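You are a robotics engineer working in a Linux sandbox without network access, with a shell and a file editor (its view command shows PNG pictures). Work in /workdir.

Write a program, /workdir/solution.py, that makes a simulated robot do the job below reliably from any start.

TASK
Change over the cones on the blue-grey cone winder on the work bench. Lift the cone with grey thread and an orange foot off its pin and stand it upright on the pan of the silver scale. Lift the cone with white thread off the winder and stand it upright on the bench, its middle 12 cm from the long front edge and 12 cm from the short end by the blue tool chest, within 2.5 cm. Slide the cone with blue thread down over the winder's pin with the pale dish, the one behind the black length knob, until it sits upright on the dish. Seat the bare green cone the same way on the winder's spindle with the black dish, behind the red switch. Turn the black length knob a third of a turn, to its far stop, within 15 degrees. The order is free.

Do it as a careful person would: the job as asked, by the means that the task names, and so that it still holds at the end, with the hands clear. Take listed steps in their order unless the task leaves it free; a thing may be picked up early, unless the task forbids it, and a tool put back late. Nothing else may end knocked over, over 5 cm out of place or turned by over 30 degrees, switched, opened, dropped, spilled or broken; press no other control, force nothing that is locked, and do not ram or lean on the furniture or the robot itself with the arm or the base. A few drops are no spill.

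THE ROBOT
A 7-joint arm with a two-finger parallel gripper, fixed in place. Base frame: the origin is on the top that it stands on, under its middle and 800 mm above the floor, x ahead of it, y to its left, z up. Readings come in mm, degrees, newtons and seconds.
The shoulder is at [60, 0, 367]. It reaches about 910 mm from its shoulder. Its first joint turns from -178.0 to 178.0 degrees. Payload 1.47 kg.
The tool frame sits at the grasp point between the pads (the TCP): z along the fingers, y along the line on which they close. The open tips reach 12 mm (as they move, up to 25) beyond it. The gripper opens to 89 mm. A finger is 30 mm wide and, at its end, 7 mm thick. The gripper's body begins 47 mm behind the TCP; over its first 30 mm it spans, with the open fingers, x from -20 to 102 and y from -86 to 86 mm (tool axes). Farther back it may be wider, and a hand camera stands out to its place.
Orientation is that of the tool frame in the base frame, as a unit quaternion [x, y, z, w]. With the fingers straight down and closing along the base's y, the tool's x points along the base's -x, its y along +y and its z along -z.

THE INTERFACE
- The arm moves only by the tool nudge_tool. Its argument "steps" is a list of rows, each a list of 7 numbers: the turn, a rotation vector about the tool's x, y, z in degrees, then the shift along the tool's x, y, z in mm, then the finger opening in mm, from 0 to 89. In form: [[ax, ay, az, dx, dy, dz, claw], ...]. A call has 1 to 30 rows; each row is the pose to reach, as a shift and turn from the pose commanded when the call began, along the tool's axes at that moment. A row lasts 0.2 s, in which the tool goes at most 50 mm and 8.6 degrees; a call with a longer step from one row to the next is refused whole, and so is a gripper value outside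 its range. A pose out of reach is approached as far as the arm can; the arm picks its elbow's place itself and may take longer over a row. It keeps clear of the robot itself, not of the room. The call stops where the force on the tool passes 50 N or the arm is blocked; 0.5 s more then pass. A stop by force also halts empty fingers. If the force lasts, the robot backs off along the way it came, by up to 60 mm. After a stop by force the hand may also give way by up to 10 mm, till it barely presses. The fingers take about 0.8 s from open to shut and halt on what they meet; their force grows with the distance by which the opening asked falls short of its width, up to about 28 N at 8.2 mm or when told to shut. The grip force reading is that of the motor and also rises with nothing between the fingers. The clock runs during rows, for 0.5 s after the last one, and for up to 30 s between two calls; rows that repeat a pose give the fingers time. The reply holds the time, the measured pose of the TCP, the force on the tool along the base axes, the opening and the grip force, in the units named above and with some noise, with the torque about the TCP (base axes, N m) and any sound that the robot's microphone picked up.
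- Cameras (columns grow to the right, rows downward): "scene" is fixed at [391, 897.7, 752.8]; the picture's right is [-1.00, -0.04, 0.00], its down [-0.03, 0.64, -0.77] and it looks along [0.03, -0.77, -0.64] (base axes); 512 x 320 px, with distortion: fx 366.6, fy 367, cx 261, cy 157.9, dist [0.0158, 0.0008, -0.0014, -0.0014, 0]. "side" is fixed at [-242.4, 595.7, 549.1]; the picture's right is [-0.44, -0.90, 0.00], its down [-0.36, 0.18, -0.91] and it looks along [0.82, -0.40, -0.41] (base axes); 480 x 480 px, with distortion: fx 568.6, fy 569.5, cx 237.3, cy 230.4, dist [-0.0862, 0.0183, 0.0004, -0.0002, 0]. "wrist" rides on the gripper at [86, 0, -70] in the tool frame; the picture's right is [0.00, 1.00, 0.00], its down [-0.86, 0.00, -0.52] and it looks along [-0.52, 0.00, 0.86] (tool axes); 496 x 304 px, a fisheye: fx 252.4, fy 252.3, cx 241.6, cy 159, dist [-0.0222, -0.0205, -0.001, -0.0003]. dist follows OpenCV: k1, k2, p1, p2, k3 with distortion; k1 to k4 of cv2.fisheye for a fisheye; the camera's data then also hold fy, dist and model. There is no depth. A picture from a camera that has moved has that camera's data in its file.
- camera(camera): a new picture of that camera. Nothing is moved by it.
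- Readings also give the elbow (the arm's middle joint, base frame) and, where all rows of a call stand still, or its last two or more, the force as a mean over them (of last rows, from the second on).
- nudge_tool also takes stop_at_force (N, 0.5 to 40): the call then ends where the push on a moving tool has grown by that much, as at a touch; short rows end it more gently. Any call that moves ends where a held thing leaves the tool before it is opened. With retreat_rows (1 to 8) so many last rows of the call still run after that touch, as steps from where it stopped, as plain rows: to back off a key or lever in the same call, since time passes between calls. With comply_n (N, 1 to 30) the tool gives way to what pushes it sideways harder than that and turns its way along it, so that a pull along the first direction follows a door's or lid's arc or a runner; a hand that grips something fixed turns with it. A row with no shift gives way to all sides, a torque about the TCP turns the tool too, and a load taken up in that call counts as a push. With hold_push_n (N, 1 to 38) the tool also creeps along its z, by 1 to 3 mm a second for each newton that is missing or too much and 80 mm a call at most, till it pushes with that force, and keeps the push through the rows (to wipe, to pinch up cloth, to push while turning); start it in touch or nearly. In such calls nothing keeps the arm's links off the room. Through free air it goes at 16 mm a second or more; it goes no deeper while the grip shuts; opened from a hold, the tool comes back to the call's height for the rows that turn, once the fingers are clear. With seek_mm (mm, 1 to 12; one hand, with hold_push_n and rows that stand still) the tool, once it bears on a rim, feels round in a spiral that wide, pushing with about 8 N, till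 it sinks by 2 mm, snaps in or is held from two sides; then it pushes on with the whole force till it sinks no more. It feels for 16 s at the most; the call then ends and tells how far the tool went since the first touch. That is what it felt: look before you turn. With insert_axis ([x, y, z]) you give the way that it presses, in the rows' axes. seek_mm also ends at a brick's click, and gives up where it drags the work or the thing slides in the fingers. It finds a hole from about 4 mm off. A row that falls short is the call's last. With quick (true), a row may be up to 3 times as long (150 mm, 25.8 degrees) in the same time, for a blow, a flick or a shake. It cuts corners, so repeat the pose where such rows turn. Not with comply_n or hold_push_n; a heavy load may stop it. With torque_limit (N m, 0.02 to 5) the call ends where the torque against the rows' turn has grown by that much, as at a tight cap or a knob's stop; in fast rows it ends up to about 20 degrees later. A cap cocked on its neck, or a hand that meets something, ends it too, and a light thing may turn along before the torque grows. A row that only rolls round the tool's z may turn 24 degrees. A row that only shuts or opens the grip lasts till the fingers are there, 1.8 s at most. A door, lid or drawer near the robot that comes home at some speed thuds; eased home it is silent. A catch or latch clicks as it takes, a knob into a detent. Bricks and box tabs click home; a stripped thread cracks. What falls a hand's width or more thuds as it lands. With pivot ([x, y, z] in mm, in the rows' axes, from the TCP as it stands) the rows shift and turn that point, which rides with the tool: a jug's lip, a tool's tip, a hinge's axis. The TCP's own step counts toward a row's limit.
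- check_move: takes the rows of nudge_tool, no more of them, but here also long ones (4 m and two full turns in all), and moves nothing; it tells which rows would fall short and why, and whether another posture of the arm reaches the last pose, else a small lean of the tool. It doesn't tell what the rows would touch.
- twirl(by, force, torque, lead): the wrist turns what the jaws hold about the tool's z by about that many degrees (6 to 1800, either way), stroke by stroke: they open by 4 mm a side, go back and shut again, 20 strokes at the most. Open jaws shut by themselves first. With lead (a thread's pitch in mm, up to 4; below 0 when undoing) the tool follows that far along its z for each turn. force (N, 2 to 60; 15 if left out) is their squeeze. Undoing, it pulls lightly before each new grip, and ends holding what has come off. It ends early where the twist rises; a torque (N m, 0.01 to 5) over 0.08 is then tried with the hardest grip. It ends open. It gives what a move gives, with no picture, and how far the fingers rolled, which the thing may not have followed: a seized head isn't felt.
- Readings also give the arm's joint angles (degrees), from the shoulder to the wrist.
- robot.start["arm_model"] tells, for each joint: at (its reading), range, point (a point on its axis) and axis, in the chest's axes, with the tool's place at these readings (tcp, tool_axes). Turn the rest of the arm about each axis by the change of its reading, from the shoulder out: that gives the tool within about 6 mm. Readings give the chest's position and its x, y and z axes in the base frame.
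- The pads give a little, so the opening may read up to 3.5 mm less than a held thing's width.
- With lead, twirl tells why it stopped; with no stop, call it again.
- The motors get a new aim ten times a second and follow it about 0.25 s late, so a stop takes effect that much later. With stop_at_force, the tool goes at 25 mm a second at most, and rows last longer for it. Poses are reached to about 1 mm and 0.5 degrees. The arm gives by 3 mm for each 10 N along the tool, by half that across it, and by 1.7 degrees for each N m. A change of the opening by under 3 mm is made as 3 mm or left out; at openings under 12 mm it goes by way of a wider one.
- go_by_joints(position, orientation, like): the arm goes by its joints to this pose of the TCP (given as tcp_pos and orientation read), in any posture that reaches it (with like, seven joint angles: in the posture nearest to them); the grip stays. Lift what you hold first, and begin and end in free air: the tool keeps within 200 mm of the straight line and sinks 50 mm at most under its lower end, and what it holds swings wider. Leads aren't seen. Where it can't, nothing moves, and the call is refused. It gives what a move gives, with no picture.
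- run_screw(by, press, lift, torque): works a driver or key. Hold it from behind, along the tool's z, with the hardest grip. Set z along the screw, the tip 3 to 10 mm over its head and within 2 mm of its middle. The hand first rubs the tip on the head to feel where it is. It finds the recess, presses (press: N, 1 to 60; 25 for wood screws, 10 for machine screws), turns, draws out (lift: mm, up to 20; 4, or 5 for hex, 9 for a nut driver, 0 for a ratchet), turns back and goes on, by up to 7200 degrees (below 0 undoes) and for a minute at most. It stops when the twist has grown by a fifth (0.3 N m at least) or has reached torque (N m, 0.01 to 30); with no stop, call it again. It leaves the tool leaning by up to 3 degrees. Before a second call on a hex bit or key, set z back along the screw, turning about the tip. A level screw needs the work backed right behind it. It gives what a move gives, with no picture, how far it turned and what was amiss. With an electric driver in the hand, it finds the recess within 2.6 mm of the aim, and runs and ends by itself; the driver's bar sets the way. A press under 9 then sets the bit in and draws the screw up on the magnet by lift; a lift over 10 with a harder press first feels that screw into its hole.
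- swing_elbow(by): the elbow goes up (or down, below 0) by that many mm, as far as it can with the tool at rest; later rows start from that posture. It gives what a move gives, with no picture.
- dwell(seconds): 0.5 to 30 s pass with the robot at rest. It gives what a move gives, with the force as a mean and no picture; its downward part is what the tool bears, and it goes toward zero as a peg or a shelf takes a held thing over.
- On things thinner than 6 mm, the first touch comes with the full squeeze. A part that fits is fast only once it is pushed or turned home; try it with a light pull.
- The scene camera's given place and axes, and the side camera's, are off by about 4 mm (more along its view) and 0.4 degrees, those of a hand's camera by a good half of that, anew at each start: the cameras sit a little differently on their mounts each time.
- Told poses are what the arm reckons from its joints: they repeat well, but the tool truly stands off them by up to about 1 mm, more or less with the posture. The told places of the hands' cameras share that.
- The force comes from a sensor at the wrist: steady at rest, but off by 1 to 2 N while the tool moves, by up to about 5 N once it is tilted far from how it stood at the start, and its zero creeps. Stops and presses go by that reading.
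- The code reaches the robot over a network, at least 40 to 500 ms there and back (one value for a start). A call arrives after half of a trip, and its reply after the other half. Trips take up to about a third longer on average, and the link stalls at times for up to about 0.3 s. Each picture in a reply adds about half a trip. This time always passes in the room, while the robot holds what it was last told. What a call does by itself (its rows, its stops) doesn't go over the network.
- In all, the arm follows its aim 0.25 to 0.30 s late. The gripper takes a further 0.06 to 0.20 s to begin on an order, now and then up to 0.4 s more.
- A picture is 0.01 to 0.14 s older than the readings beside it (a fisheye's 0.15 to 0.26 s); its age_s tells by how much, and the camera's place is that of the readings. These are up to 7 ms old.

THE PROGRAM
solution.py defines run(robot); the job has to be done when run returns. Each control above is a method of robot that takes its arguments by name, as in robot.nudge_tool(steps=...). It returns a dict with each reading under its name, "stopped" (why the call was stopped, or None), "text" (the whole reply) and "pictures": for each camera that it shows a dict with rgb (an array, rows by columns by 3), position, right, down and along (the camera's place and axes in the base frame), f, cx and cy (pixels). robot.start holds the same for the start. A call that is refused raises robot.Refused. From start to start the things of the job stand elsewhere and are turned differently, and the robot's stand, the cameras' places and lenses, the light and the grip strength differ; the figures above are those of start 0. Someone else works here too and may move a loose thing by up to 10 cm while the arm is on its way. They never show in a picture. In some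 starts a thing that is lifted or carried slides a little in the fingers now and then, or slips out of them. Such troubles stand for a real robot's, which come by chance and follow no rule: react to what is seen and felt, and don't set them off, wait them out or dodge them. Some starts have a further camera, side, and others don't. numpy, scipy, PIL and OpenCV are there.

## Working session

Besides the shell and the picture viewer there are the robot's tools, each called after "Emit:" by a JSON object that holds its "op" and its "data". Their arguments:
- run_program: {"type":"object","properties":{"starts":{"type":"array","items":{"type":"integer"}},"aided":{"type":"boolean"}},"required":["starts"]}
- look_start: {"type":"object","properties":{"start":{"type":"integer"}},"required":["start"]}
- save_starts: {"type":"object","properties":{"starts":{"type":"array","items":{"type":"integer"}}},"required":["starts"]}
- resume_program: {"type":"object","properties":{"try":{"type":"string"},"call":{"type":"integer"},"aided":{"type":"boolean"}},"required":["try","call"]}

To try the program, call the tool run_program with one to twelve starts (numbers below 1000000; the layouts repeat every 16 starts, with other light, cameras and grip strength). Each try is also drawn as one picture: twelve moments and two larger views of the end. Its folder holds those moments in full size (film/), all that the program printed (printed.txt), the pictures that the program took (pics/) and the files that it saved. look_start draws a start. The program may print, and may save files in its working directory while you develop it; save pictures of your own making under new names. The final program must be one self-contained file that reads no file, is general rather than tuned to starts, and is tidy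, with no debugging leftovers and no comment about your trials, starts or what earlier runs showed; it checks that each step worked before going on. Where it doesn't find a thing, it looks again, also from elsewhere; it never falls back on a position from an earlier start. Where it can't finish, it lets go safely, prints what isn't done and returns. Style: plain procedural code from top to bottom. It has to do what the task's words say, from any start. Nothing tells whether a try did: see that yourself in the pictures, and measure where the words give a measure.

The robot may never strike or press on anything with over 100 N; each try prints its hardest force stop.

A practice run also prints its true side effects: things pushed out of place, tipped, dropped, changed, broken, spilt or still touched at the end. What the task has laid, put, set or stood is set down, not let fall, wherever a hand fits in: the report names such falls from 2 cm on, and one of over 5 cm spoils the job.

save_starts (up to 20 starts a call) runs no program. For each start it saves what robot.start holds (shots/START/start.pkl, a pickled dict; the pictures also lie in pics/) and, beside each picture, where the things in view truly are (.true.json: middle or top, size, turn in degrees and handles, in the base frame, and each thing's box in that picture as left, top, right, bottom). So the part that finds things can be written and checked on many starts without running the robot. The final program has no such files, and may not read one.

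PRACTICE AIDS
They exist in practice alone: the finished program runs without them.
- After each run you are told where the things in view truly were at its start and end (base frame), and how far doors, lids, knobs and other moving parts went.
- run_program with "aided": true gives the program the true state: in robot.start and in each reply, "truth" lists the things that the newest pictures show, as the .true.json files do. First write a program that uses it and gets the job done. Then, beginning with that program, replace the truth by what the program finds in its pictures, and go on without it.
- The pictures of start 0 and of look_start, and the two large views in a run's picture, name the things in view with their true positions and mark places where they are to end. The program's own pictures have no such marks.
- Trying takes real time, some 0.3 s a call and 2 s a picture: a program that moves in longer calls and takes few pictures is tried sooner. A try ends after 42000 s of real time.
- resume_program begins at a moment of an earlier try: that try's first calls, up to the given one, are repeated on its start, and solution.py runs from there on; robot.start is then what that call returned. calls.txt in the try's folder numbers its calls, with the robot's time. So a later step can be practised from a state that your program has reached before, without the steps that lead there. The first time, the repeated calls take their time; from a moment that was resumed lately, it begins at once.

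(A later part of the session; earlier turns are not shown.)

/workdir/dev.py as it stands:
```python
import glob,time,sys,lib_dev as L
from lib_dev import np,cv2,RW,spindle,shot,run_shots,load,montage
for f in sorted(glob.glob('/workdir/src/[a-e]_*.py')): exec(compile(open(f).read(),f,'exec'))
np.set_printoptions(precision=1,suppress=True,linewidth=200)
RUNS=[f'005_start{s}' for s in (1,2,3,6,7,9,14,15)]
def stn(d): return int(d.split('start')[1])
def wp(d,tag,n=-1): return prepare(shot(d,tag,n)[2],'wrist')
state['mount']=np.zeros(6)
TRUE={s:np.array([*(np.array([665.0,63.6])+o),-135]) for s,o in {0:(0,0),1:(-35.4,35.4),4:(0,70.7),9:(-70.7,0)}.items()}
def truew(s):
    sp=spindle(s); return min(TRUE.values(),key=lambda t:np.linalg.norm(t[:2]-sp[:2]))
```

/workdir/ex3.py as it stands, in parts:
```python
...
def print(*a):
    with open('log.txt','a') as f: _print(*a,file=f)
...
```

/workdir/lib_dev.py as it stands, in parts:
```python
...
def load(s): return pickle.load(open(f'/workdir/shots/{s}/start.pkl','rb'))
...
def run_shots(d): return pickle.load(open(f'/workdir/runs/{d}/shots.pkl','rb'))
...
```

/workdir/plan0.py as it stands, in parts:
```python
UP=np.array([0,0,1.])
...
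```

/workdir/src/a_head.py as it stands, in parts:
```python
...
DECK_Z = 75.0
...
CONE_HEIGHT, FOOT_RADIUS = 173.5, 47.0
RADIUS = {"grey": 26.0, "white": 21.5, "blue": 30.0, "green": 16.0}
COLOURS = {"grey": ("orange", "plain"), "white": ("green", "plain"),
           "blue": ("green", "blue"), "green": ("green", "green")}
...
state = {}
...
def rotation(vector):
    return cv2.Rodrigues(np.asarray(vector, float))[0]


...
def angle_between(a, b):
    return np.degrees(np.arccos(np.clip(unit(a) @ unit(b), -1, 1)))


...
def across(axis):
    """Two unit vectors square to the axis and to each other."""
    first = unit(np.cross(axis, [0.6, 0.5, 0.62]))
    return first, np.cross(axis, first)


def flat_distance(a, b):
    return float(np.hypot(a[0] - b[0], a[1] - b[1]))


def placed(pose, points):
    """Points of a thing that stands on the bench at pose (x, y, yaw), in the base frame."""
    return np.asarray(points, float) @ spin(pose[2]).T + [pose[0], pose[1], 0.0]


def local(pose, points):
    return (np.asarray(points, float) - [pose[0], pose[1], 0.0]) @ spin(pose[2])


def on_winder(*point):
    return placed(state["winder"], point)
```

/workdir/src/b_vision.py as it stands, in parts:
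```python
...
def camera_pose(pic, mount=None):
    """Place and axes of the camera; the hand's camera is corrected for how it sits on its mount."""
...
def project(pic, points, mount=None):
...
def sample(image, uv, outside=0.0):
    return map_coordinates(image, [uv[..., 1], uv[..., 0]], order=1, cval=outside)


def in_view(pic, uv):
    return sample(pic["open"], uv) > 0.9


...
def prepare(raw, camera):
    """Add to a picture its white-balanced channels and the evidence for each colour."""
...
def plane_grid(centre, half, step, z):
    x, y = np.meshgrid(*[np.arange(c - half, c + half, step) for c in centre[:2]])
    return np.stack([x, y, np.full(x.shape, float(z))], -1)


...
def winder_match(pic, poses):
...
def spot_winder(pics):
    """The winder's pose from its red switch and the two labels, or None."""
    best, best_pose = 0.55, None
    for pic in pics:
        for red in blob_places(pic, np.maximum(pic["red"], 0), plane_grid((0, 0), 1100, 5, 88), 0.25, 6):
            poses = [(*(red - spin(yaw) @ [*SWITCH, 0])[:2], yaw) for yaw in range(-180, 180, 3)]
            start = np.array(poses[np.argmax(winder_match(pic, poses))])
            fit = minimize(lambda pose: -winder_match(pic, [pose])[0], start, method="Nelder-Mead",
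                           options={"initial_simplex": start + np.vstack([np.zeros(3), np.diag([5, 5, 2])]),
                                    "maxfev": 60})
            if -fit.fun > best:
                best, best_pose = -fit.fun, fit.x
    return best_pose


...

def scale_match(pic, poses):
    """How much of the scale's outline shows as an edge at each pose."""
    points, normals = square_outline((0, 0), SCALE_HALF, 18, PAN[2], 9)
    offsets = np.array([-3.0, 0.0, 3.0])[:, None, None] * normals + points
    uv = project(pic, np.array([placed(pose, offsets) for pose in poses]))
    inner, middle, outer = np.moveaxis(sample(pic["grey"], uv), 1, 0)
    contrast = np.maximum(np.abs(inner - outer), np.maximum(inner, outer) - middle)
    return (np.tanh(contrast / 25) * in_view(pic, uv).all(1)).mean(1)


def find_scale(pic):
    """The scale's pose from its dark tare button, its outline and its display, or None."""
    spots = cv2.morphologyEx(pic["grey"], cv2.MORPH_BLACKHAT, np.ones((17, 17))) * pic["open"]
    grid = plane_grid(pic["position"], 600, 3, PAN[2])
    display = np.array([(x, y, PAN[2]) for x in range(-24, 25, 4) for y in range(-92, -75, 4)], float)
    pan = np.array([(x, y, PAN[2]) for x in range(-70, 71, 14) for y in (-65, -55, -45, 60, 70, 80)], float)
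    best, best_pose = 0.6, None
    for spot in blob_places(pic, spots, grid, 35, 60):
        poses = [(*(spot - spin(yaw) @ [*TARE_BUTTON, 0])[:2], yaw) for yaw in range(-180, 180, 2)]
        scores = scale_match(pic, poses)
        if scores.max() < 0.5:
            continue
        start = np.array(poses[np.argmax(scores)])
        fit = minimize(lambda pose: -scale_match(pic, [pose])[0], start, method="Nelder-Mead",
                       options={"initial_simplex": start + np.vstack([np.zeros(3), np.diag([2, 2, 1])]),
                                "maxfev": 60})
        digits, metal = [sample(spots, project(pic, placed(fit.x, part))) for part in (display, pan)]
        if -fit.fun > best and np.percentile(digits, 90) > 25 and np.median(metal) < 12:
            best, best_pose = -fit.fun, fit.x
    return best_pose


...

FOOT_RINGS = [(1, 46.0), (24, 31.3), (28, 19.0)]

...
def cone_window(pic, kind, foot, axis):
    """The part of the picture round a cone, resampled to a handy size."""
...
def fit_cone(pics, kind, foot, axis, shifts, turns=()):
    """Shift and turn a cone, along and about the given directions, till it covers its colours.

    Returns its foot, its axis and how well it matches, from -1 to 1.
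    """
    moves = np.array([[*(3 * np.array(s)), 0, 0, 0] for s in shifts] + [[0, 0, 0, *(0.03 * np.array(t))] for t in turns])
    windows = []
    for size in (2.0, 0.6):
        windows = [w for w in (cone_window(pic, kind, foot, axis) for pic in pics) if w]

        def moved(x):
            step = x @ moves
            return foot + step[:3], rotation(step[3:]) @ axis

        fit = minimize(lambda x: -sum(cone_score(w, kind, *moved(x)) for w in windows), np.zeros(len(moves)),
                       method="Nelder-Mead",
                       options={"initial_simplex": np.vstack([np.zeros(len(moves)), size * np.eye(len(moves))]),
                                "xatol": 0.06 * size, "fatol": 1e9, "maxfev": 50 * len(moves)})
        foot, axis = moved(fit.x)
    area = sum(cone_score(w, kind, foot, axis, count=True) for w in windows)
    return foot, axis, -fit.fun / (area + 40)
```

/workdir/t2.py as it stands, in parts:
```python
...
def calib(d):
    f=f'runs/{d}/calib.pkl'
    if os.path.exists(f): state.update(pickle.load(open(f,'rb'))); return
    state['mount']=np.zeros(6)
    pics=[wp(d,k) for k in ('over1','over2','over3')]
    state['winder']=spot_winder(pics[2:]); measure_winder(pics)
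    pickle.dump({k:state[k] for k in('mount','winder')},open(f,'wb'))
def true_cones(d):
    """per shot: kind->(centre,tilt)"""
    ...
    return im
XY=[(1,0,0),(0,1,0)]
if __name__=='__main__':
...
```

View /workdir/pics/m.png

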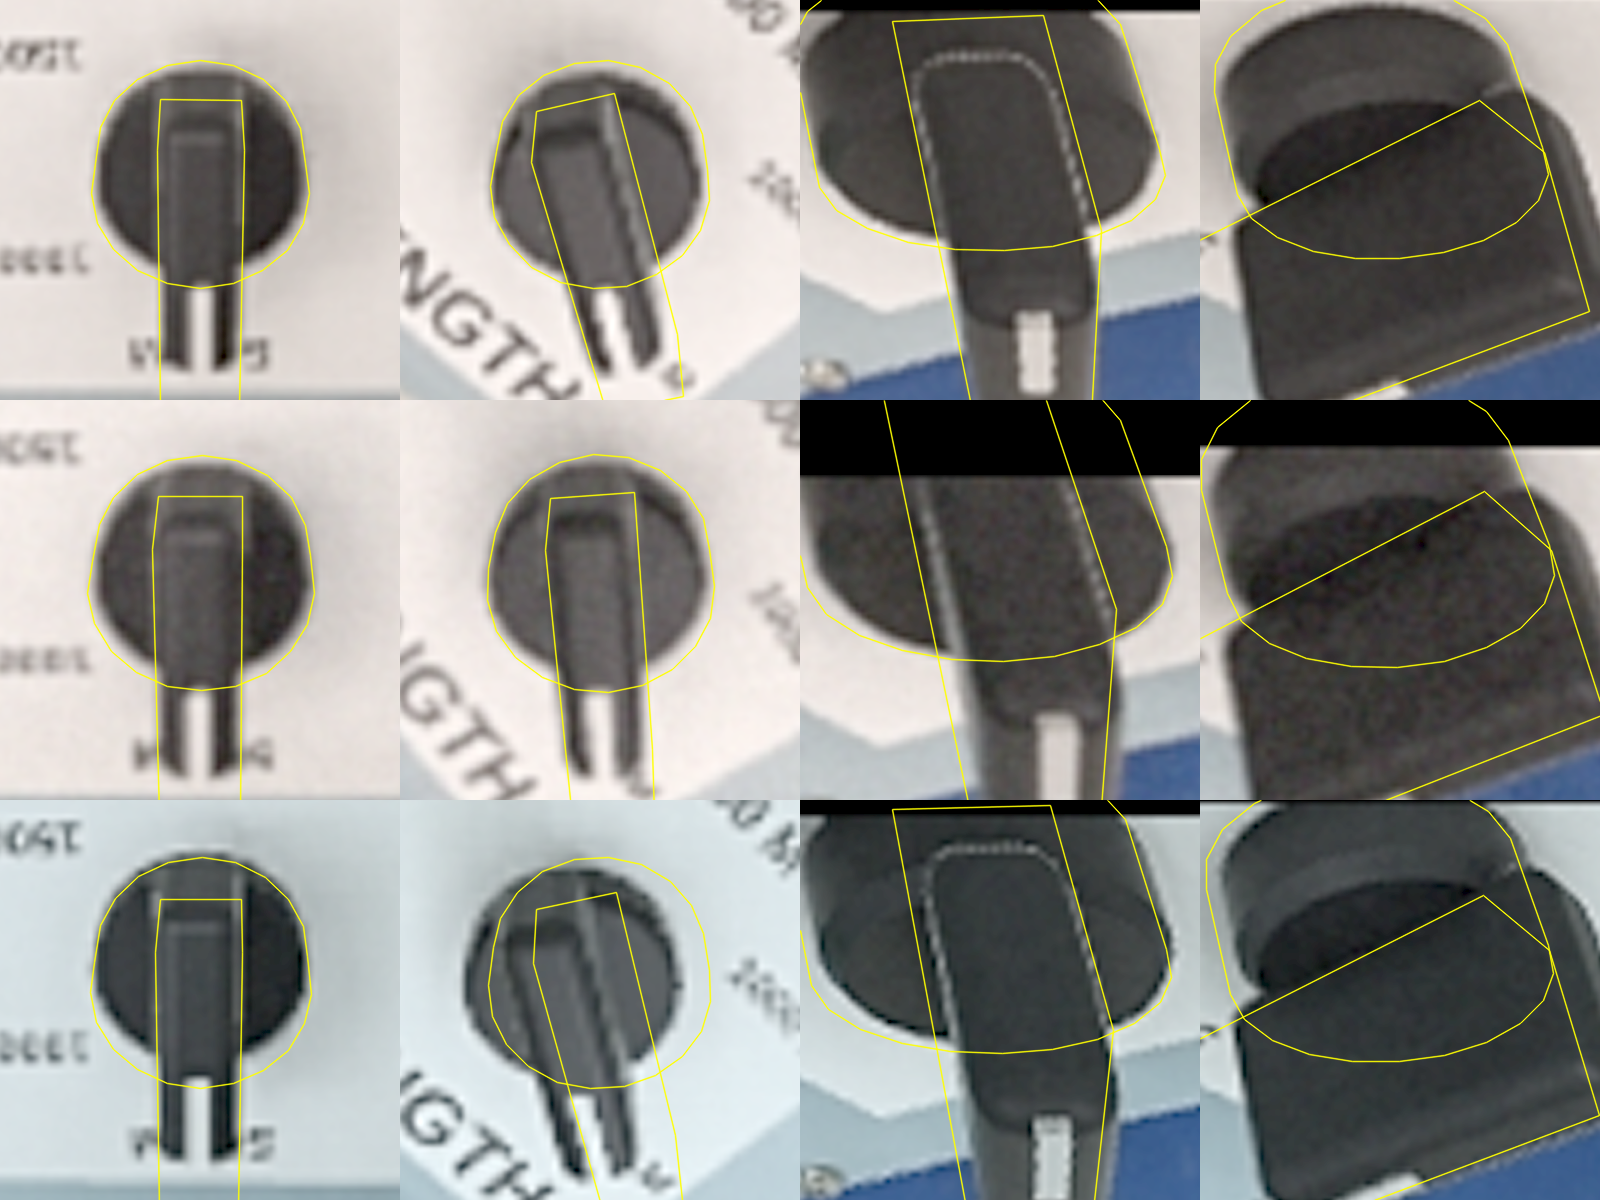

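```bash
cd /workdir && python3 - <<'E'
s=open('src/b_vision.py').read()
a=s.index('def scale_match')
s=s[:a]+'''def read_knob(pic):
    """How far the length knob is turned, clockwise from pointing to the winder's back; or None."""
    ring = np.arange(20) * np.pi / 10
    base = [(13 * np.cos(t), 13 * np.sin(t), z) for t in ring for z in (DECK_Z, 86)]
    wing = [(x, y, z) for x in (-4.5, 4.5) for y in (-11, 19) for z in (86, 101)]
    mark = [(x, y, 101) for x in (-1.2, 1.2) for y in (9, 19)]
    middle, side = project(pic, np.array([on_winder(*KNOB, 88), on_winder(KNOB[0] + 10, KNOB[1], 88)]))
    zoom = 25 / np.linalg.norm(side - middle)
    window = cv2.warpAffine(pic["grey"], np.c_[zoom * np.eye(2), 85 - zoom * middle], (170, 170))
    angles, scores = np.arange(-30, 330, 2), []
    for angle in angles:
        drawn = np.ones((140, 140), np.float32)
        for part, shade in ((base, 0), (wing, 0), (mark, 1)):
            uv = project(pic, placed(state["winder"], placed((*KNOB, -angle), part)))
            hull = cv2.convexHull(np.round(((uv - middle) * zoom + 70) * 16).astype(np.int32))
            cv2.fillConvexPoly(drawn, hull, shade, shift=4)
        scores.append(cv2.matchTemplate(window, cv2.GaussianBlur(drawn, (0, 0), 1.5), cv2.TM_CCOEFF_NORMED).max())
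    return float(angles[np.argmax(scores)]) if max(scores) > 0.7 else None


'''+s[a:]
s+='''

def support_height(points):
    """The height of what a cone stands on at these places: bench, scale, deck or dish."""
    points = np.asarray(points, float)
    x, y, _ = np.moveaxis(local(state["winder"], points), -1, 0)
    z = np.where((DECK_X[0] < x) & (x < DECK_X[1]) & (DECK_Y[0] < y) & (y < DECK_Y[1]), DECK_Z, 0.0)
    for seat in (PIN, SPINDLE):
        z = np.where(np.hypot(x - seat[0], y - seat[1]) < 55, seat[2], z)
    if state["scale"] is not None:
        z = np.where((np.abs(local(state["scale"], points)[..., :2]) < SCALE_HALF).all(-1), PAN[2], z)
    return z


def is_lying(axis):
    return axis[2] < 0.8


def cone_guesses(pics, kind):
    """The likeliest few poses, standing or lying, from the colours at a few points of each."""
    foot_colour, body_colour = COLOURS[kind]
    r = RADIUS[kind]
    probes = [(8, 37, 1.0), (8, -37, 1.0), (14, 0, 0.5), (8, 58, -0.5), (8, -58, -0.5), (-22, 0, -0.2), (169, 0, 0.7)]
    body = [(60, 0), (90, 0.6 * r), (90, -0.6 * r), (120, 0), (145, 0)]
    heights, sides = np.array([p[:2] for p in probes] + body).T
    weights = np.array([p[2] for p in probes])
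    slope = np.arctan((FOOT_RADIUS - r) / 145)
    ways = np.radians(np.arange(0, 360, 10))
    lying = np.c_[np.cos(ways) * np.cos(slope), np.sin(ways) * np.cos(slope), np.full(len(ways), -np.sin(slope))]
    places = plane_grid(on_winder(0, -200, 0), 600, 10, 0).reshape(-1, 3)
    places[:, 2] = support_height(places)
    guesses = []
    for axes, lift in ((UP[None], 0.0), (lying, 46.0)):
        feet = places + lift * UP
        feet = feet[np.any([sample(cv2.dilate(pic[foot_colour], np.ones((15, 15))), project(pic, feet)) > 0.5
                            for pic in pics], axis=0)]
        feet, axes = np.repeat(feet, len(axes), 0), np.tile(axes, (len(feet), 1))
        scores = np.zeros(len(feet))
        for pic in pics:
            side = np.cross(axes, feet - camera_pose(pic)[0])
            side /= np.linalg.norm(side, axis=1, keepdims=True) + 1e-9
            uv = project(pic, feet[:, None] + heights[:, None] * axes[:, None] + sides[:, None] * side[:, None])
            scores += sample(pic[foot_colour], uv[:, :len(probes)]) @ weights
            scores += 0.6 * sample(pic[body_colour], uv[:, len(probes):]).sum(1)
        for _ in range(5):
            if len(scores) and scores.max() > 1.0:
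                i = np.argmax(scores)
                guesses.append((feet[i], axes[i]))
                scores[(np.linalg.norm(feet - feet[i], axis=1) < 35) & (axes @ axes[i] > 0.8)] = 0
    return guesses


def rest_cone(pics, kind, foot, axis):
    """Fit a cone that stands or lies on a level top near the given pose."""
    if is_lying(axis):
        return fit_cone(pics, kind, foot, axis, np.eye(3)[:2], [UP])
    for _ in range(2):
        height = support_height(foot)
        foot, axis, match = fit_cone(pics, kind, np.r_[foot[:2], height], UP, np.eye(3)[:2])
        if support_height(foot) == height:
            break
    return foot, axis, match


def shows_cone(pic, foot, axis):
    """Whether the picture takes in the cone's foot and most of its length."""
    seen = in_view(pic, project(pic, foot + np.linspace(10, 160, 6)[:, None] * axis))
    return seen[0] and seen.sum() >= 4


def find_cone(pics, kind):
    """The cone's pose as these pictures show it, or None."""
    others = [pose for name, pose in state["cones"].items() if name != kind]

    def best_of(guesses):
        fits = [rest_cone(pics, kind, *guess) for guess in guesses]
        return max([fit for fit in fits if any(shows_cone(pic, *fit[:2]) for pic in pics)
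                    and all(np.linalg.norm(fit[0] - foot) > 40 for foot, _ in others)],
                   key=lambda fit: fit[2], default=(None, None, 0.0))

    best = best_of([state["cones"][kind]] if kind in state["cones"] else [])
    if best[2] < 0.75:
        best = max(best, best_of(cone_guesses(pics, kind)), key=lambda fit: fit[2])
    if best[2] < 0.3:
        return None
    if all(pic["on_hand"] for pic in pics):
        leaning = fit_cone(pics, kind, *best[:2], np.eye(3), across(best[1]))
        if leaning[2] > best[2] + 0.04:
            best = leaning
    return best[:2] if best[2] > 0.58 else None
'''
s=s.replace('''        windows = [w for w in (cone_window(pic, kind, foot, axis) for pic in pics) if w]
''','''        windows = [w for w in (cone_window(pic, kind, foot, axis) for pic in pics) if w]
''')
open('src/b_vision.py','w').write(s)
E
cat > t7.py <<'E'
__name__='x'
exec(open('t2.py').read())
for d in RUNS:
    calib(d); t=time.time(); state['scale']=np.r_[on_winder(194.5,-295,0)[:2],-135]
    print(d,[read_knob(wp(d,t)) for t in('knob','knob done','over3','pre grey')],'%.1f'%(time.time()-t))
    tc=true_cones(d); sh=run_shots(d)
    sets={'survey':[wp(d,k) for k in('over1','over2','over3')],'o1':[wp(d,'over1')],'o2':[wp(d,'over2')],'o3':[wp(d,'over3')],'scene':[prepare(load(stn(d))['pictures']['scene'],'scene')],'pre grey':[wp(d,'pre grey')]}
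    truth={**tc[0],**tc[1],**tc[2]}
    for n,pics in sets.items():
        out=[];t=time.time()
        for k in COLOURS:
            state['cones']={}
            r=find_cone(pics,k)
            out.append(k+(' None' if r is None else ' %s t%.0f'%(r[0]+84*r[1]-truth[k][0],angle_between(r[1],UP))))
        print('   ',n,'%.1f'%(time.time()-t),' | '.join(out))
E
python3 t7.py
```

```text
005_start1 [2.0, 122.0, -2.0, -2.0] 1.2
    survey 5.8 grey [0.6 0.5 0. ] t0 | white [1.6 0.2 0. ] t0 | blue [ 1.  -0.1  0. ] t0 | green [ 1.3 -0.2  0. ] t0
    o1 2.0 grey [ 1.  -0.1  0. ] t0 | white [-449.   148.7 -246.7] t174 | blue [ 1.2 -0.3  0. ] t0 | green [ 1.2 -0.2  0. ] t0
    o2 2.0 grey [-0.2 -0.5  0. ] t0 | white [-490.3  220.1 -131.5] t100 | blue [ 1.2 -0.5  0. ] t0 | green [ 1.1 -0.3  0. ] t0
    o3 1.6 grey [0.6 0.5 0. ] t0 | white [1.6 0.2 0. ] t0 | blue None | green None
    scene 1.4 grey [-11.4   9.4   0. ] t0 | white [-12.6   7.6   0. ] t0 | blue [-9.5  3.7  0. ] t0 | green [-6.8  3.8  0. ] t0
    pre grey 1.6 grey [1.2 0.8 0. ] t0 | white [2.2 0.9 0. ] t0 | blue None | green None
005_start2 [2.0, 122.0, -2.0, 14.0] 1.2
    survey 5.1 grey [-0.8 -1.8  0. ] t0 | white [ 0.8 -2.   0. ] t0 | blue [ 1.  -1.8  0. ] t0 | green [-0.2 -1.6  0. ] t0
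    o1 1.8 grey [-0.1 -2.8  0. ] t0 | white [-449.1  156.9  -95.4] t4 | blue [ 1.2 -1.9  0. ] t0 | green [  0.9  -1.7 -11.5] t0
    o2 2.1 grey [-1.4 -2.5  0. ] t0 | white [112.   -4.1 -79. ] t0 | blue [ 1.  -1.5  0. ] t0 | green [ 0.1 -1.4  0. ] t0
    o3 1.2 grey [-1.1 -1.2  0. ] t0 | white [ 0.6 -1.8  0. ] t0 | blue None | green None
    scene 1.4 grey [  7.  -12.2   0. ] t0 | white [ 10.1 -13.3   0. ] t0 | blue [ 4.2 -9.3  0. ] t0 | green [ 3.1 -9.5  0. ] t0
    pre grey 1.8 grey [ 0.4 -1.6  0. ] t0 | white [ 6.1  0.8 -3.7] t3 | blue [449.6  -1.6 -47.8] t97 | green None
005_start3 [2.0, 122.0, -6.0, 178.0] 1.3
    survey 6.7 grey [-0.  -3.1  0. ] t0 | white [ 2.4 -3.4  0. ] t0 | blue [ 2. -2.  0.] t0 | green [ 1.3 -1.4  0. ] t0
    o1 2.3 grey [ 0.4 -3.3  0. ] t0 | white [-446.6   58.3 -131.5] t100 | blue [ 2.4 -2.   0. ] t0 | green [ 1.6 -1.1  0. ] t0
    o2 2.0 grey [-0.7 -3.4  0. ] t0 | white [114.8  -4.3 -79. ] t0 | blue [ 1.2 -2.6  0. ] t0 | green [ 0.8 -1.9  0. ] t0
    o3 1.6 grey [ 0.2 -3.2  0. ] t0 | white [ 2.4 -3.5  0. ] t0 | blue None | green None
    scene 1.2 grey [-3.3 10.   0. ] t0 | white [-449.6  183.  -131.5] t100 | blue [-3.5 14.7  0. ] t0 | green [-5.1 15.4  0. ] t0
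    pre grey 1.6 grey [ 0.7 -2.5  0. ] t0 | white [ 2.2 -1.7  0. ] t0 | blue [ 428.   -94.  -249.8] t133 | green None
005_start6 [2.0, 122.0, -2.0, 6.0] 1.3
    survey 5.6 grey [-0.4 -1.7  0. ] t0 | white [ 1.  -1.8  0. ] t0 | blue [ 1.2 -1.1  0. ] t0 | green [ 1.3 -0.4  0. ] t0
    o1 1.8 grey [-0.5 -1.6  0. ] t0 | white [-464.3  150.8 -249.1] t170 | blue [ 1.6 -1.   0. ] t0 | green [  2.4  -0.4 -14.3] t1
    o2 2.1 grey [-0.6 -0.9  1.5] t4 | white [110.1  -2.7 -79. ] t0 | blue [  7.8   6.9 -13.3] t4 | green [ 1.8 -0.4  0. ] t0
    o3 1.3 grey [-0.3 -1.1  0. ] t0 | white [ 1.  -1.7  0. ] t0 | blue None | green None
    scene 1.5 grey [3.8 0.2 0. ] t0 | white [ 3.9 -1.   0. ] t0 | blue [ 3.7 -0.2  0. ] t0 | green [4.  0.8 0. ] t0
    pre grey 1.7 grey [ 1.6 -1.4  0. ] t0 | white [ 6.6  1.4 -3.8] t3 | blue [472.  -23.  -47.8] t97 | green None
005_start7 [2.0, 120.0, -4.0, 178.0] 1.3
    survey 5.3 grey [ 0.8 -1.9  0. ] t0 | white [-0.  -2.2  0.5] t4 | blue [ 0.3 -1.6  0. ] t0 | green [-0.1 -1.7  0. ] t0
    o1 1.8 grey [ 1.8 -2.4  0. ] t0 | white [-1.9 -1.2  2.5] t4 | blue [ 0.6 -1.7  0. ] t0 | green [ 0.3 -1.7  0. ] t0
    o2 2.2 grey [-8.4  0.   8.1] t2 | white [-2.3  2.1  1. ] t0 | blue [-1.  -2.2  0. ] t0 | green [-0.1 -2.3  0. ] t0
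    o3 2.0 grey [ 0.3 -1.8  0. ] t0 | white [-2.6 -0.2  3.4] t4 | blue [ 0.3 -1.6  0. ] t0 | green None
    scene 1.2 grey [11. -0.  0.] t0 | white [110.  -30.8 -78. ] t0 | blue [8.4 1.6 0. ] t0 | green [ 52.7 -13.7 -55.6] t102
    pre grey 1.0 grey [ 1.7 -1.6  0. ] t0 | white None | blue None | green None
005_start9 [2.0, 122.0, -2.0, 182.0] 1.6
    survey 5.8 grey [ 0.9 -1.4  0. ] t0 | white [ 1.2 -0.1  0. ] t0 | blue [-1.5 -2.4  0. ] t0 | green [-1.7 -3.4  0. ] t0
    o1 1.8 grey [ 1.  -1.7  0. ] t0 | white [-441.4  144.2 -248.5] t174 | blue [-1.4 -2.5  0. ] t0 | green [-1.5 -3.7  0. ] t0
    o2 2.1 grey [ 2.1 -2.6  0. ] t0 | white [118.1  -1.6 -79. ] t0 | blue [-1.6 -2.4  0. ] t0 | green [-2.  -3.4  0. ] t0
    o3 1.2 grey [ 0.3 -0.7  0. ] t0 | white [0.8 0.1 0. ] t0 | blue None | green None
    scene 1.4 grey [ -9.3 -12.9   0. ] t0 | white [ -7.2 -10.3   0. ] t0 | blue [-11.3  -7.    0. ] t0 | green None
    pre grey 1.4 grey [-1.6 -2.   0. ] t0 | white [-2.  -1.3  0. ] t0 | blue None | green None
005_start14 [2.0, 122.0, -4.0, 14.0] 1.1
    survey 5.0 grey [ 0.6 -0.4  0. ] t0 | white [-0.2 -1.5  0.5] t4 | blue [ 1.  -0.2  0. ] t0 | green [ 0.8 -0.6  0. ] t0
    o1 1.7 grey [ 1.6 -1.   0. ] t0 | white [-1.4 -0.9  1.7] t4 | blue [ 1.6 -0.6  0. ] t0 | green [ 0.7 -0.8  0. ] t0
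    o2 1.9 grey [-0.7 -0.5  0. ] t0 | white [105.9  -8.4 -78. ] t0 | blue [0.9 0.  0. ] t0 | green [ 1.  -0.1  0. ] t0
    o3 1.5 grey [ 0.7 -0.3  0. ] t0 | white [ 0.3 -1.1  0.6] t4 | blue None | green None
    scene 1.3 grey [ -2.  -10.7   0. ] t0 | white [  61.9 -109.6  -78. ] t0 | blue [-6.7 -5.4  0. ] t0 | green [-8.5 -6.3  0. ] t0
    pre grey 0.8 grey [2.1 0.3 0. ] t0 | white None | blue None | green None
005_start15 [0.0, 124.0, -4.0, 12.0] 1.1
    survey 5.2 grey [-0.1  0.2  0. ] t0 | white [ 2.1 -2.  -0.9] t3 | blue [ 1.5 -0.5  0. ] t0 | green [1.8 0.  0. ] t0
    o1 1.6 grey [ 0.4 -0.1  0. ] t0 | white [ 6.1 -1.4 -3. ] t0 | blue [ 2.2 -0.6  0. ] t0 | green [2. 0. 0.] t0
    o2 1.5 grey [-0.4 -0.5  0. ] t0 | white [ 5.9  1.  -3. ] t0 | blue [ 1.1 -0.5  0. ] t0 | green [1.6 0.4 0. ] t0
    o3 1.4 grey [-0.1  0.6  0. ] t0 | white [ 0.8 -1.2 -0.2] t3 | blue [ 1.5 -0.6  0. ] t0 | green None
    scene 1.1 grey None | white [-451.2  257.8 -130.5] t100 | blue [-8.5 -0.   0. ] t0 | green [-10.    0.6   0. ] t0
    pre grey 1.6 grey [0.4 1.1 0. ] t0 | white [ 4.8  0.9 -5.1] t2 | blue [563.8 -57.  -47.8] t97 | green None
```

```bash
cd /workdir && python3 - <<'E'
s=open('src/b_vision.py').read()
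a=s.index('FOOT_RINGS ='); b=s.index('def support_height')
s=s[:a]+'''BORE, PLASTIC, BODY = 0, 1, 2


def cone_pieces(kind):
    """The cone as convex pieces: the rings (height, radius) of each and the part that it belongs to."""
    r = RADIUS[kind]
    heights = (26.5, 55, 84, 113, 143)
    if kind == "green":
        rings = [(h, 18.7 - 0.033 * h) for h in (*heights, 153, 164)]
    else:
        rings = [(h, r + 0.7 - 0.009 * h) for h in heights] + [(153, 0.87 * r), (164, 14.3)]
    foot, tip = [(1, 46.0), (24, 31.3), (28, 19.0)], [(164, 13.3), (CONE_HEIGHT, 13.0)]
    return [(foot, PLASTIC), *[(rings[i:i + 2], BODY) for i in range(4)], (rings[4:], BODY), (tip, PLASTIC)]


def cone_outlines(pic, kind, foot, axis):
    """The pieces' points in the picture with their parts, the farthest piece first."""
    angles = np.arange(28)[:, None] * np.pi / 14
    first, second = across(axis)
    circle = np.cos(angles) * first + np.sin(angles) * second
    eye_height = (camera_pose(pic)[0] - foot) @ axis
    pieces = sorted(cone_pieces(kind), key=lambda piece: min(eye_height - piece[0][0][0],
                                                             piece[0][-1][0] - eye_height))
    if eye_height > CONE_HEIGHT:
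        pieces.append(([(CONE_HEIGHT, 11.5)], BORE))
    rings = np.array([ring for piece, _ in pieces for ring in piece])
    uv = project(pic, foot + rings[:, :1, None] * axis + rings[:, 1:, None] * circle)
    groups = np.split(uv, np.cumsum([len(piece) for piece, _ in pieces])[:-1])
    return [(group.reshape(-1, 2), part) for group, (_, part) in zip(groups, pieces)]


def cone_window(pic, kind, foot, axis):
    """The part of the picture round a cone, resampled to a handy size."""
    uv = np.vstack([points for points, _ in cone_outlines(pic, kind, foot, axis)])
    margin = 8 + 0.15 * np.ptp(uv, axis=0).max()
    low = np.maximum(uv.min(0) - margin, -30)
    high = np.minimum(uv.max(0) + margin, np.array(pic["grey"].shape[::-1]) + 30)
    if (high - low).min() < 10:
        return None
    zoom = min(3.0, 330 / np.sqrt(np.prod(high - low)))
    warp = np.c_[zoom * np.eye(2), -zoom * low]
    size = tuple(int(n) for n in (high - low) * zoom)
    return pic, low, zoom, [cv2.warpAffine(pic[name], warp, size) for name in (*COLOURS[kind], "open")]


def cone_evidence(windows, kind, foot, axis):
    """For the plastic and the body of a drawn cone: the colour evidence under it and its area in view, in pixels."""
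    sums = np.zeros(4)
    for pic, low, zoom, (plastic, body, shown) in windows:
        drawn = np.zeros(shown.shape, np.uint8)
        for uv, part in cone_outlines(pic, kind, foot, axis):
            hull = cv2.convexHull(np.round((uv - low) * zoom * 16).astype(np.int32))
            cv2.fillConvexPoly(drawn, hull, part, shift=4)
        first, second = drawn == PLASTIC, drawn == BODY
        sums += np.array([plastic[first].sum(), body[second].sum(), shown[first].sum(), shown[second].sum()]) / zoom**2
    return sums[:2], sums[2:]


def fit_cone(pics, kind, foot, axis, shifts, turns=()):
    """Shift and turn a cone, along and about the given directions, till it covers its colours.

    Returns its foot, its axis and how well it matches, from -1 to 1.
    """
    moves = np.array([np.r_[3 * s, 0, 0, 0] for s in shifts] + [np.r_[0, 0, 0, 0.03 * t] for t in turns])

    def moved(x):
        step = x @ moves
        return foot + step[:3], rotation(step[3:]) @ axis

    for size in (2.0, 0.6):
        windows = [w for w in (cone_window(pic, kind, foot, axis) for pic in pics) if w]
        x, _ = climb(lambda x: cone_evidence(windows, kind, *moved(x))[0].sum(),
                     np.zeros(len(moves)), np.full(len(moves), size))
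        foot, axis = moved(x)
    evidence, area = cone_evidence(windows, kind, foot, axis)
    plastic, body = evidence / (area + 20)
    if COLOURS[kind][1] == "plain":
        return foot, axis, min(evidence.sum() / (area[0] + 40), 1.2 + 3 * body)
    return foot, axis, min(evidence.sum() / (area.sum() + 40), plastic + 0.2, body + 0.2)


'''+s[b:]
a=s.index('def find_cone')
s=s[:a]+'''def find_cone(pics, kind):
    """The cone's pose as these pictures show it, or None."""
    others = [pose for name, pose in state["cones"].items() if name != kind]

    def best_of(guesses):
        fits = [rest_cone(pics, kind, *guess) for guess in guesses]
        return max([fit for fit in fits if any(shows_cone(pic, *fit[:2]) for pic in pics)
                    and all(flat_distance(fit[0], foot) > 45 for foot, _ in others)],
                   key=lambda fit: fit[2], default=(None, None, 0.0))

    best = best_of([state["cones"][kind]] if kind in state["cones"] else [])
    if best[2] < 0.72:
        best = max(best, best_of(cone_guesses(pics, kind)), key=lambda fit: fit[2])
    if best[2] > 0.3 and all(pic["on_hand"] for pic in pics):
        foot, axis, match = fit_cone(pics, kind, *best[:2], np.eye(3), across(best[1]))
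        lowest = min(foot[2] - FOOT_RADIUS * np.hypot(*axis[:2]), (foot + 145 * axis)[2] - RADIUS[kind])
        if (match > best[2] + 0.04 and angle_between(axis, best[1]) < 40
                and lowest > min(support_height(foot), DECK_Z) - 4):
            best = foot, axis, match
    state['dbg']=best[2]
    return best[:2] if best[2] > 0.58 else None
'''
s=s.replace('''            fit = minimize(lambda pose: -winder_match(pic, [pose])[0], start, method="Nelder-Mead",
                           options={"initial_simplex": start + np.vstack([np.zeros(3), np.diag([5, 5, 2])]),
                                    "maxfev": 60})
            if -fit.fun > best:
                best, best_pose = -fit.fun, fit.x
''','''            pose, match = climb(lambda pose: winder_match(pic, [pose])[0], start, [5, 5, 2])
            if match > best:
                best, best_pose = match, pose
''')
s=s.replace('''        fit = minimize(lambda pose: -scale_match(pic, [pose])[0], start, method="Nelder-Mead",
                       options={"initial_simplex": start + np.vstack([np.zeros(3), np.diag([2, 2, 1])]),
                                "maxfev": 60})
        digits, metal = [sample(spots, project(pic, placed(fit.x, part))) for part in (display, pan)]
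        if -fit.fun > best and np.percentile(digits, 90) > 25 and np.median(metal) < 12:
            best, best_pose = -fit.fun, fit.x
''','''        pose, match = climb(lambda pose: scale_match(pic, [pose])[0], start, [2, 2, 1])
        digits, metal = [sample(spots, project(pic, placed(pose, part))) for part in (display, pan)]
        if match > best and np.percentile(digits, 90) > 25 and np.median(metal) < 12:
            best, best_pose = match, pose
''')
open('src/b_vision.py','w').write(s)
s=open('src/a_head.py').read()
s=s.replace('''def on_winder(*point):
    return placed(state["winder"], point)
''','''def on_winder(*point):
    return placed(state["winder"], point)


def climb(score, start, steps):
    """The nearest peak of a score, searched with first steps of these sizes: its place and its height."""
    steps = np.asarray(steps, float)
    fit = minimize(lambda x: -score(start + x * steps), np.zeros(len(steps)), method="Nelder-Mead",
                   options={"initial_simplex": np.vstack([np.zeros(len(steps)), np.eye(len(steps))]),
                            "xatol": 0.06, "fatol": np.inf, "maxfev": 50 * len(steps)})
    return start + fit.x * steps, -fit.fun
''')
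open('src/a_head.py','w').write(s)
E
sed -i "s/XY=\[(1,0,0),(0,1,0)\]/XY=np.eye(3)[:2]/" t2.py
sed -i "s/out.append(k+(' None'/out.append(k+' %.2f'%state['dbg']+(' None'/" t7.py; python3 t7.py
```

```text
005_start1 [2.0, 122.0, -2.0, -2.0] 1.2
    survey 5.8 grey 0.91 [0.6 0.5 0. ] t0 | white 0.85 [1.6 0.2 0. ] t0 | blue 0.84 [ 1.  -0.1  0. ] t0 | green 0.83 [ 1.3 -0.2  0. ] t0
    o1 2.0 grey 0.87 [ 1.  -0.1  0. ] t0 | white 0.59 [-509.4  219.3 -131.5] t100 | blue 0.83 [ 1.2 -0.3  0. ] t0 | green 0.78 [ 1.2 -0.2  0. ] t0
    o2 1.9 grey 0.87 [-0.2 -0.5  0. ] t0 | white 0.82 [-490.3  220.1 -131.5] t100 | blue 0.85 [ 1.2 -0.5  0. ] t0 | green 0.86 [ 1.1 -0.3  0. ] t0
    o3 1.9 grey 0.91 [0.6 0.5 0. ] t0 | white 0.85 [1.6 0.2 0. ] t0 | blue 0.00 None | green 0.00 None
    scene 1.7 grey 0.77 [-11.4   9.4   0. ] t0 | white 0.72 [-12.6   7.6   0. ] t0 | blue 0.79 [-9.5  3.7  0. ] t0 | green 0.85 [-6.8  3.8  0. ] t0
    pre grey 1.7 grey 0.93 [1.2 0.8 0. ] t0 | white 0.88 [2.2 0.9 0. ] t0 | blue 0.00 None | green 0.00 None
005_start2 [2.0, 122.0, -2.0, 14.0] 1.3
    survey 6.2 grey 0.91 [-0.8 -1.8  0. ] t0 | white 0.83 [ 0.8 -2.   0. ] t0 | blue 0.83 [ 1.  -1.8  0. ] t0 | green 0.79 [-0.2 -1.6  0. ] t0
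    o1 2.9 grey 0.86 [-0.1 -2.8  0. ] t0 | white 0.48 None | blue 0.81 [ 1.2 -1.9  0. ] t0 | green 0.65 [-0.1 -2.2  0. ] t0
    o2 3.0 grey 0.90 [-1.4 -2.5  0. ] t0 | white 0.84 [112.   -4.1 -79. ] t0 | blue 0.84 [ 1.  -1.5  0. ] t0 | green 0.83 [ 0.1 -1.4  0. ] t0
    o3 1.5 grey 0.90 [-1.1 -1.2  0. ] t0 | white 0.83 [ 0.6 -1.8  0. ] t0 | blue 0.00 None | green 0.00 None
    scene 1.9 grey 0.83 [  7.  -12.2   0. ] t0 | white 0.77 [ 10.1 -13.3   0. ] t0 | blue 0.85 [ 4.2 -9.3  0. ] t0 | green 0.89 [ 3.1 -9.5  0. ] t0
    pre grey 2.1 grey 0.94 [ 0.4 -1.6  0. ] t0 | white 0.91 [ 6.1  0.8 -3.7] t3 | blue 0.00 None | green 0.00 None
005_start3 [2.0, 122.0, -6.0, 178.0] 1.2
    survey 7.7 grey 0.92 [-0.  -3.1  0. ] t0 | white 0.90 [ 2.4 -3.4  0. ] t0 | blue 0.87 [ 2. -2.  0.] t0 | green 0.83 [ 1.3 -1.4  0. ] t0
    o1 2.1 grey 0.87 [ 0.4 -3.3  0. ] t0 | white 0.68 [-446.6   58.3 -131.5] t100 | blue 0.87 [ 2.4 -2.   0. ] t0 | green 0.77 [ 1.6 -1.1  0. ] t0
    o2 2.4 grey 0.90 [-0.7 -3.4  0. ] t0 | white 0.84 [114.8  -4.3 -79. ] t0 | blue 0.87 [ 1.2 -2.6  0. ] t0 | green 0.87 [ 0.8 -1.9  0. ] t0
    o3 2.0 grey 0.91 [ 0.2 -3.2  0. ] t0 | white 0.89 [ 2.4 -3.5  0. ] t0 | blue 0.00 None | green 0.00 None
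    scene 1.4 grey 0.86 [-3.3 10.   0. ] t0 | white 0.66 [-449.6  183.  -131.5] t100 | blue 0.80 [-3.5 14.7  0. ] t0 | green 0.84 [-5.1 15.4  0. ] t0
    pre grey 1.8 grey 0.93 [ 0.7 -2.5  0. ] t0 | white 0.91 [ 2.2 -1.7  0. ] t0 | blue 0.00 None | green 0.00 None
005_start6 [2.0, 122.0, -2.0, 6.0] 1.2
    survey 6.8 grey 0.90 [-0.4 -1.7  0. ] t0 | white 0.80 [ 1.  -1.8  0. ] t0 | blue 0.80 [ 1.2 -1.1  0. ] t0 | green 0.78 [ 1.3 -0.4  0. ] t0
    o1 2.5 grey 0.86 [-0.5 -1.6  0. ] t0 | white 0.56 None | blue 0.77 [ 1.6 -1.   0. ] t0 | green 0.72 [ 0.9 -0.7  0. ] t0
    o2 2.4 grey 0.89 [-0.6 -0.9  1.5] t4 | white 0.82 [110.1  -2.7 -79. ] t0 | blue 0.81 [ 1.  -1.1  0. ] t0 | green 0.82 [ 1.8 -0.4  0. ] t0
    o3 1.6 grey 0.89 [-0.3 -1.1  0. ] t0 | white 0.81 [ 1.  -1.7  0. ] t0 | blue 0.00 None | green 0.00 None
    scene 1.7 grey 0.82 [3.8 0.2 0. ] t0 | white 0.77 [ 3.9 -1.   0. ] t0 | blue 0.84 [ 3.7 -0.2  0. ] t0 | green 0.88 [4.  0.8 0. ] t0
    pre grey 1.8 grey 0.93 [ 1.6 -1.4  0. ] t0 | white 0.88 [ 6.6  1.4 -3.8] t3 | blue 0.00 None | green 0.00 None
005_start7 [2.0, 120.0, -4.0, 178.0] 1.2
    survey 6.1 grey 0.90 [ 0.8 -1.9  0. ] t0 | white 0.88 [-0.  -2.2  0.5] t4 | blue 0.84 [ 0.3 -1.6  0. ] t0 | green 0.83 [-0.1 -1.7  0. ] t0
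    o1 2.2 grey 0.87 [ 1.8 -2.4  0. ] t0 | white 0.83 [-1.9 -1.2  2.5] t4 | blue 0.83 [ 0.6 -1.7  0. ] t0 | green 0.82 [ 0.3 -1.7  0. ] t0
    o2 2.7 grey 0.89 [-8.4  0.   8.1] t2 | white 0.82 [-2.3  2.1  1. ] t0 | blue 0.84 [-1.  -2.2  0. ] t0 | green 0.84 [-0.1 -2.3  0. ] t0
    o3 2.1 grey 0.89 [ 0.3 -1.8  0. ] t0 | white 0.86 [-2.6 -0.2  3.4] t4 | blue 0.80 [ 0.3 -1.6  0. ] t0 | green 0.00 None
    scene 1.5 grey 0.81 [11. -0.  0.] t0 | white 0.67 [110.  -30.8 -78. ] t0 | blue 0.82 [8.4 1.6 0. ] t0 | green 0.87 [ 52.7 -13.7 -55.6] t102
    pre grey 1.1 grey 0.93 [ 1.7 -1.6  0. ] t0 | white 0.37 None | blue 0.00 None | green 0.00 None
005_start9 [2.0, 122.0, -2.0, 182.0] 1.2
    survey 6.2 grey 0.91 [ 0.9 -1.4  0. ] t0 | white 0.85 [ 1.2 -0.1  0. ] t0 | blue 0.83 [-1.5 -2.4  0. ] t0 | green 0.82 [-1.7 -3.4  0. ] t0
    o1 1.9 grey 0.87 [ 1.  -1.7  0. ] t0 | white 0.58 [-508.5  216.9 -131.5] t100 | blue 0.81 [-1.4 -2.5  0. ] t0 | green 0.77 [-1.5 -3.7  0. ] t0
    o2 2.4 grey 0.90 [ 2.1 -2.6  0. ] t0 | white 0.83 [118.1  -1.6 -79. ] t0 | blue 0.85 [-1.6 -2.4  0. ] t0 | green 0.85 [-2.  -3.4  0. ] t0
    o3 1.6 grey 0.90 [ 0.3 -0.7  0. ] t0 | white 0.85 [0.8 0.1 0. ] t0 | blue 0.00 None | green 0.00 None
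    scene 1.7 grey 0.87 [ -9.3 -12.9   0. ] t0 | white 0.84 [ -7.2 -10.3   0. ] t0 | blue 0.90 [-11.3  -7.    0. ] t0 | green 0.15 None
    pre grey 1.6 grey 0.92 [-1.6 -2.   0. ] t0 | white 0.88 [-2.  -1.3  0. ] t0 | blue 0.00 None | green 0.00 None
005_start14 [2.0, 122.0, -4.0, 14.0] 1.2
    survey 6.8 grey 0.92 [ 0.6 -0.4  0. ] t0 | white 0.89 [-0.2 -1.5  0.5] t4 | blue 0.85 [ 1.  -0.2  0. ] t0 | green 0.87 [ 0.8 -0.6  0. ] t0
    o1 2.8 grey 0.87 [ 1.6 -1.   0. ] t0 | white 0.85 [-1.4 -0.9  1.7] t4 | blue 0.85 [ 1.6 -0.6  0. ] t0 | green 0.86 [ 0.7 -0.8  0. ] t0
    o2 3.2 grey 0.90 [-0.7 -0.5  0. ] t0 | white 0.84 [105.9  -8.4 -78. ] t0 | blue 0.85 [0.9 0.  0. ] t0 | green 0.87 [ 1.  -0.1  0. ] t0
    o3 2.0 grey 0.90 [ 0.7 -0.3  0. ] t0 | white 0.88 [ 0.3 -1.1  0.6] t4 | blue 0.00 None | green 0.00 None
    scene 1.6 grey 0.80 [ -2.  -10.7   0. ] t0 | white 0.67 [  61.9 -109.6  -78. ] t0 | blue 0.84 [-6.7 -5.4  0. ] t0 | green 0.89 [-8.5 -6.3  0. ] t0
    pre grey 1.0 grey 0.94 [2.1 0.3 0. ] t0 | white 0.36 None | blue 0.00 None | green 0.07 None
005_start15 [0.0, 124.0, -4.0, 12.0] 1.2
    survey 6.1 grey 0.89 [-0.1  0.2  0. ] t0 | white 0.89 [ 2.1 -2.  -0.9] t3 | blue 0.80 [ 1.5 -0.5  0. ] t0 | green 0.81 [1.8 0.  0. ] t0
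    o1 2.2 grey 0.85 [ 0.4 -0.1  0. ] t0 | white 0.81 [ 6.1 -1.4 -3. ] t0 | blue 0.84 [ 2.2 -0.6  0. ] t0 | green 0.74 [2. 0. 0.] t0
    o2 2.2 grey 0.86 [-0.4 -0.5  0. ] t0 | white 0.85 [ 5.9  1.  -3. ] t0 | blue 0.84 [ 1.1 -0.5  0. ] t0 | green 0.85 [1.6 0.4 0. ] t0
    o3 2.0 grey 0.88 [-0.1  0.6  0. ] t0 | white 0.87 [ 0.8 -1.2 -0.2] t3 | blue 0.63 [ 0.9 -0.5  6.1] t0 | green 0.00 None
    scene 1.6 grey 0.23 None | white 0.74 [-451.2  257.8 -130.5] t100 | blue 0.81 [-8.5 -0.   0. ] t0 | green 0.84 [-10.    0.6   0. ] t0
    pre grey 2.2 grey 0.92 [0.4 1.1 0. ] t0 | white 0.91 [ 4.8  0.9 -5.1] t2 | blue 0.65 [563.8 -57.  -47.8] t97 | green 0.00 None
```

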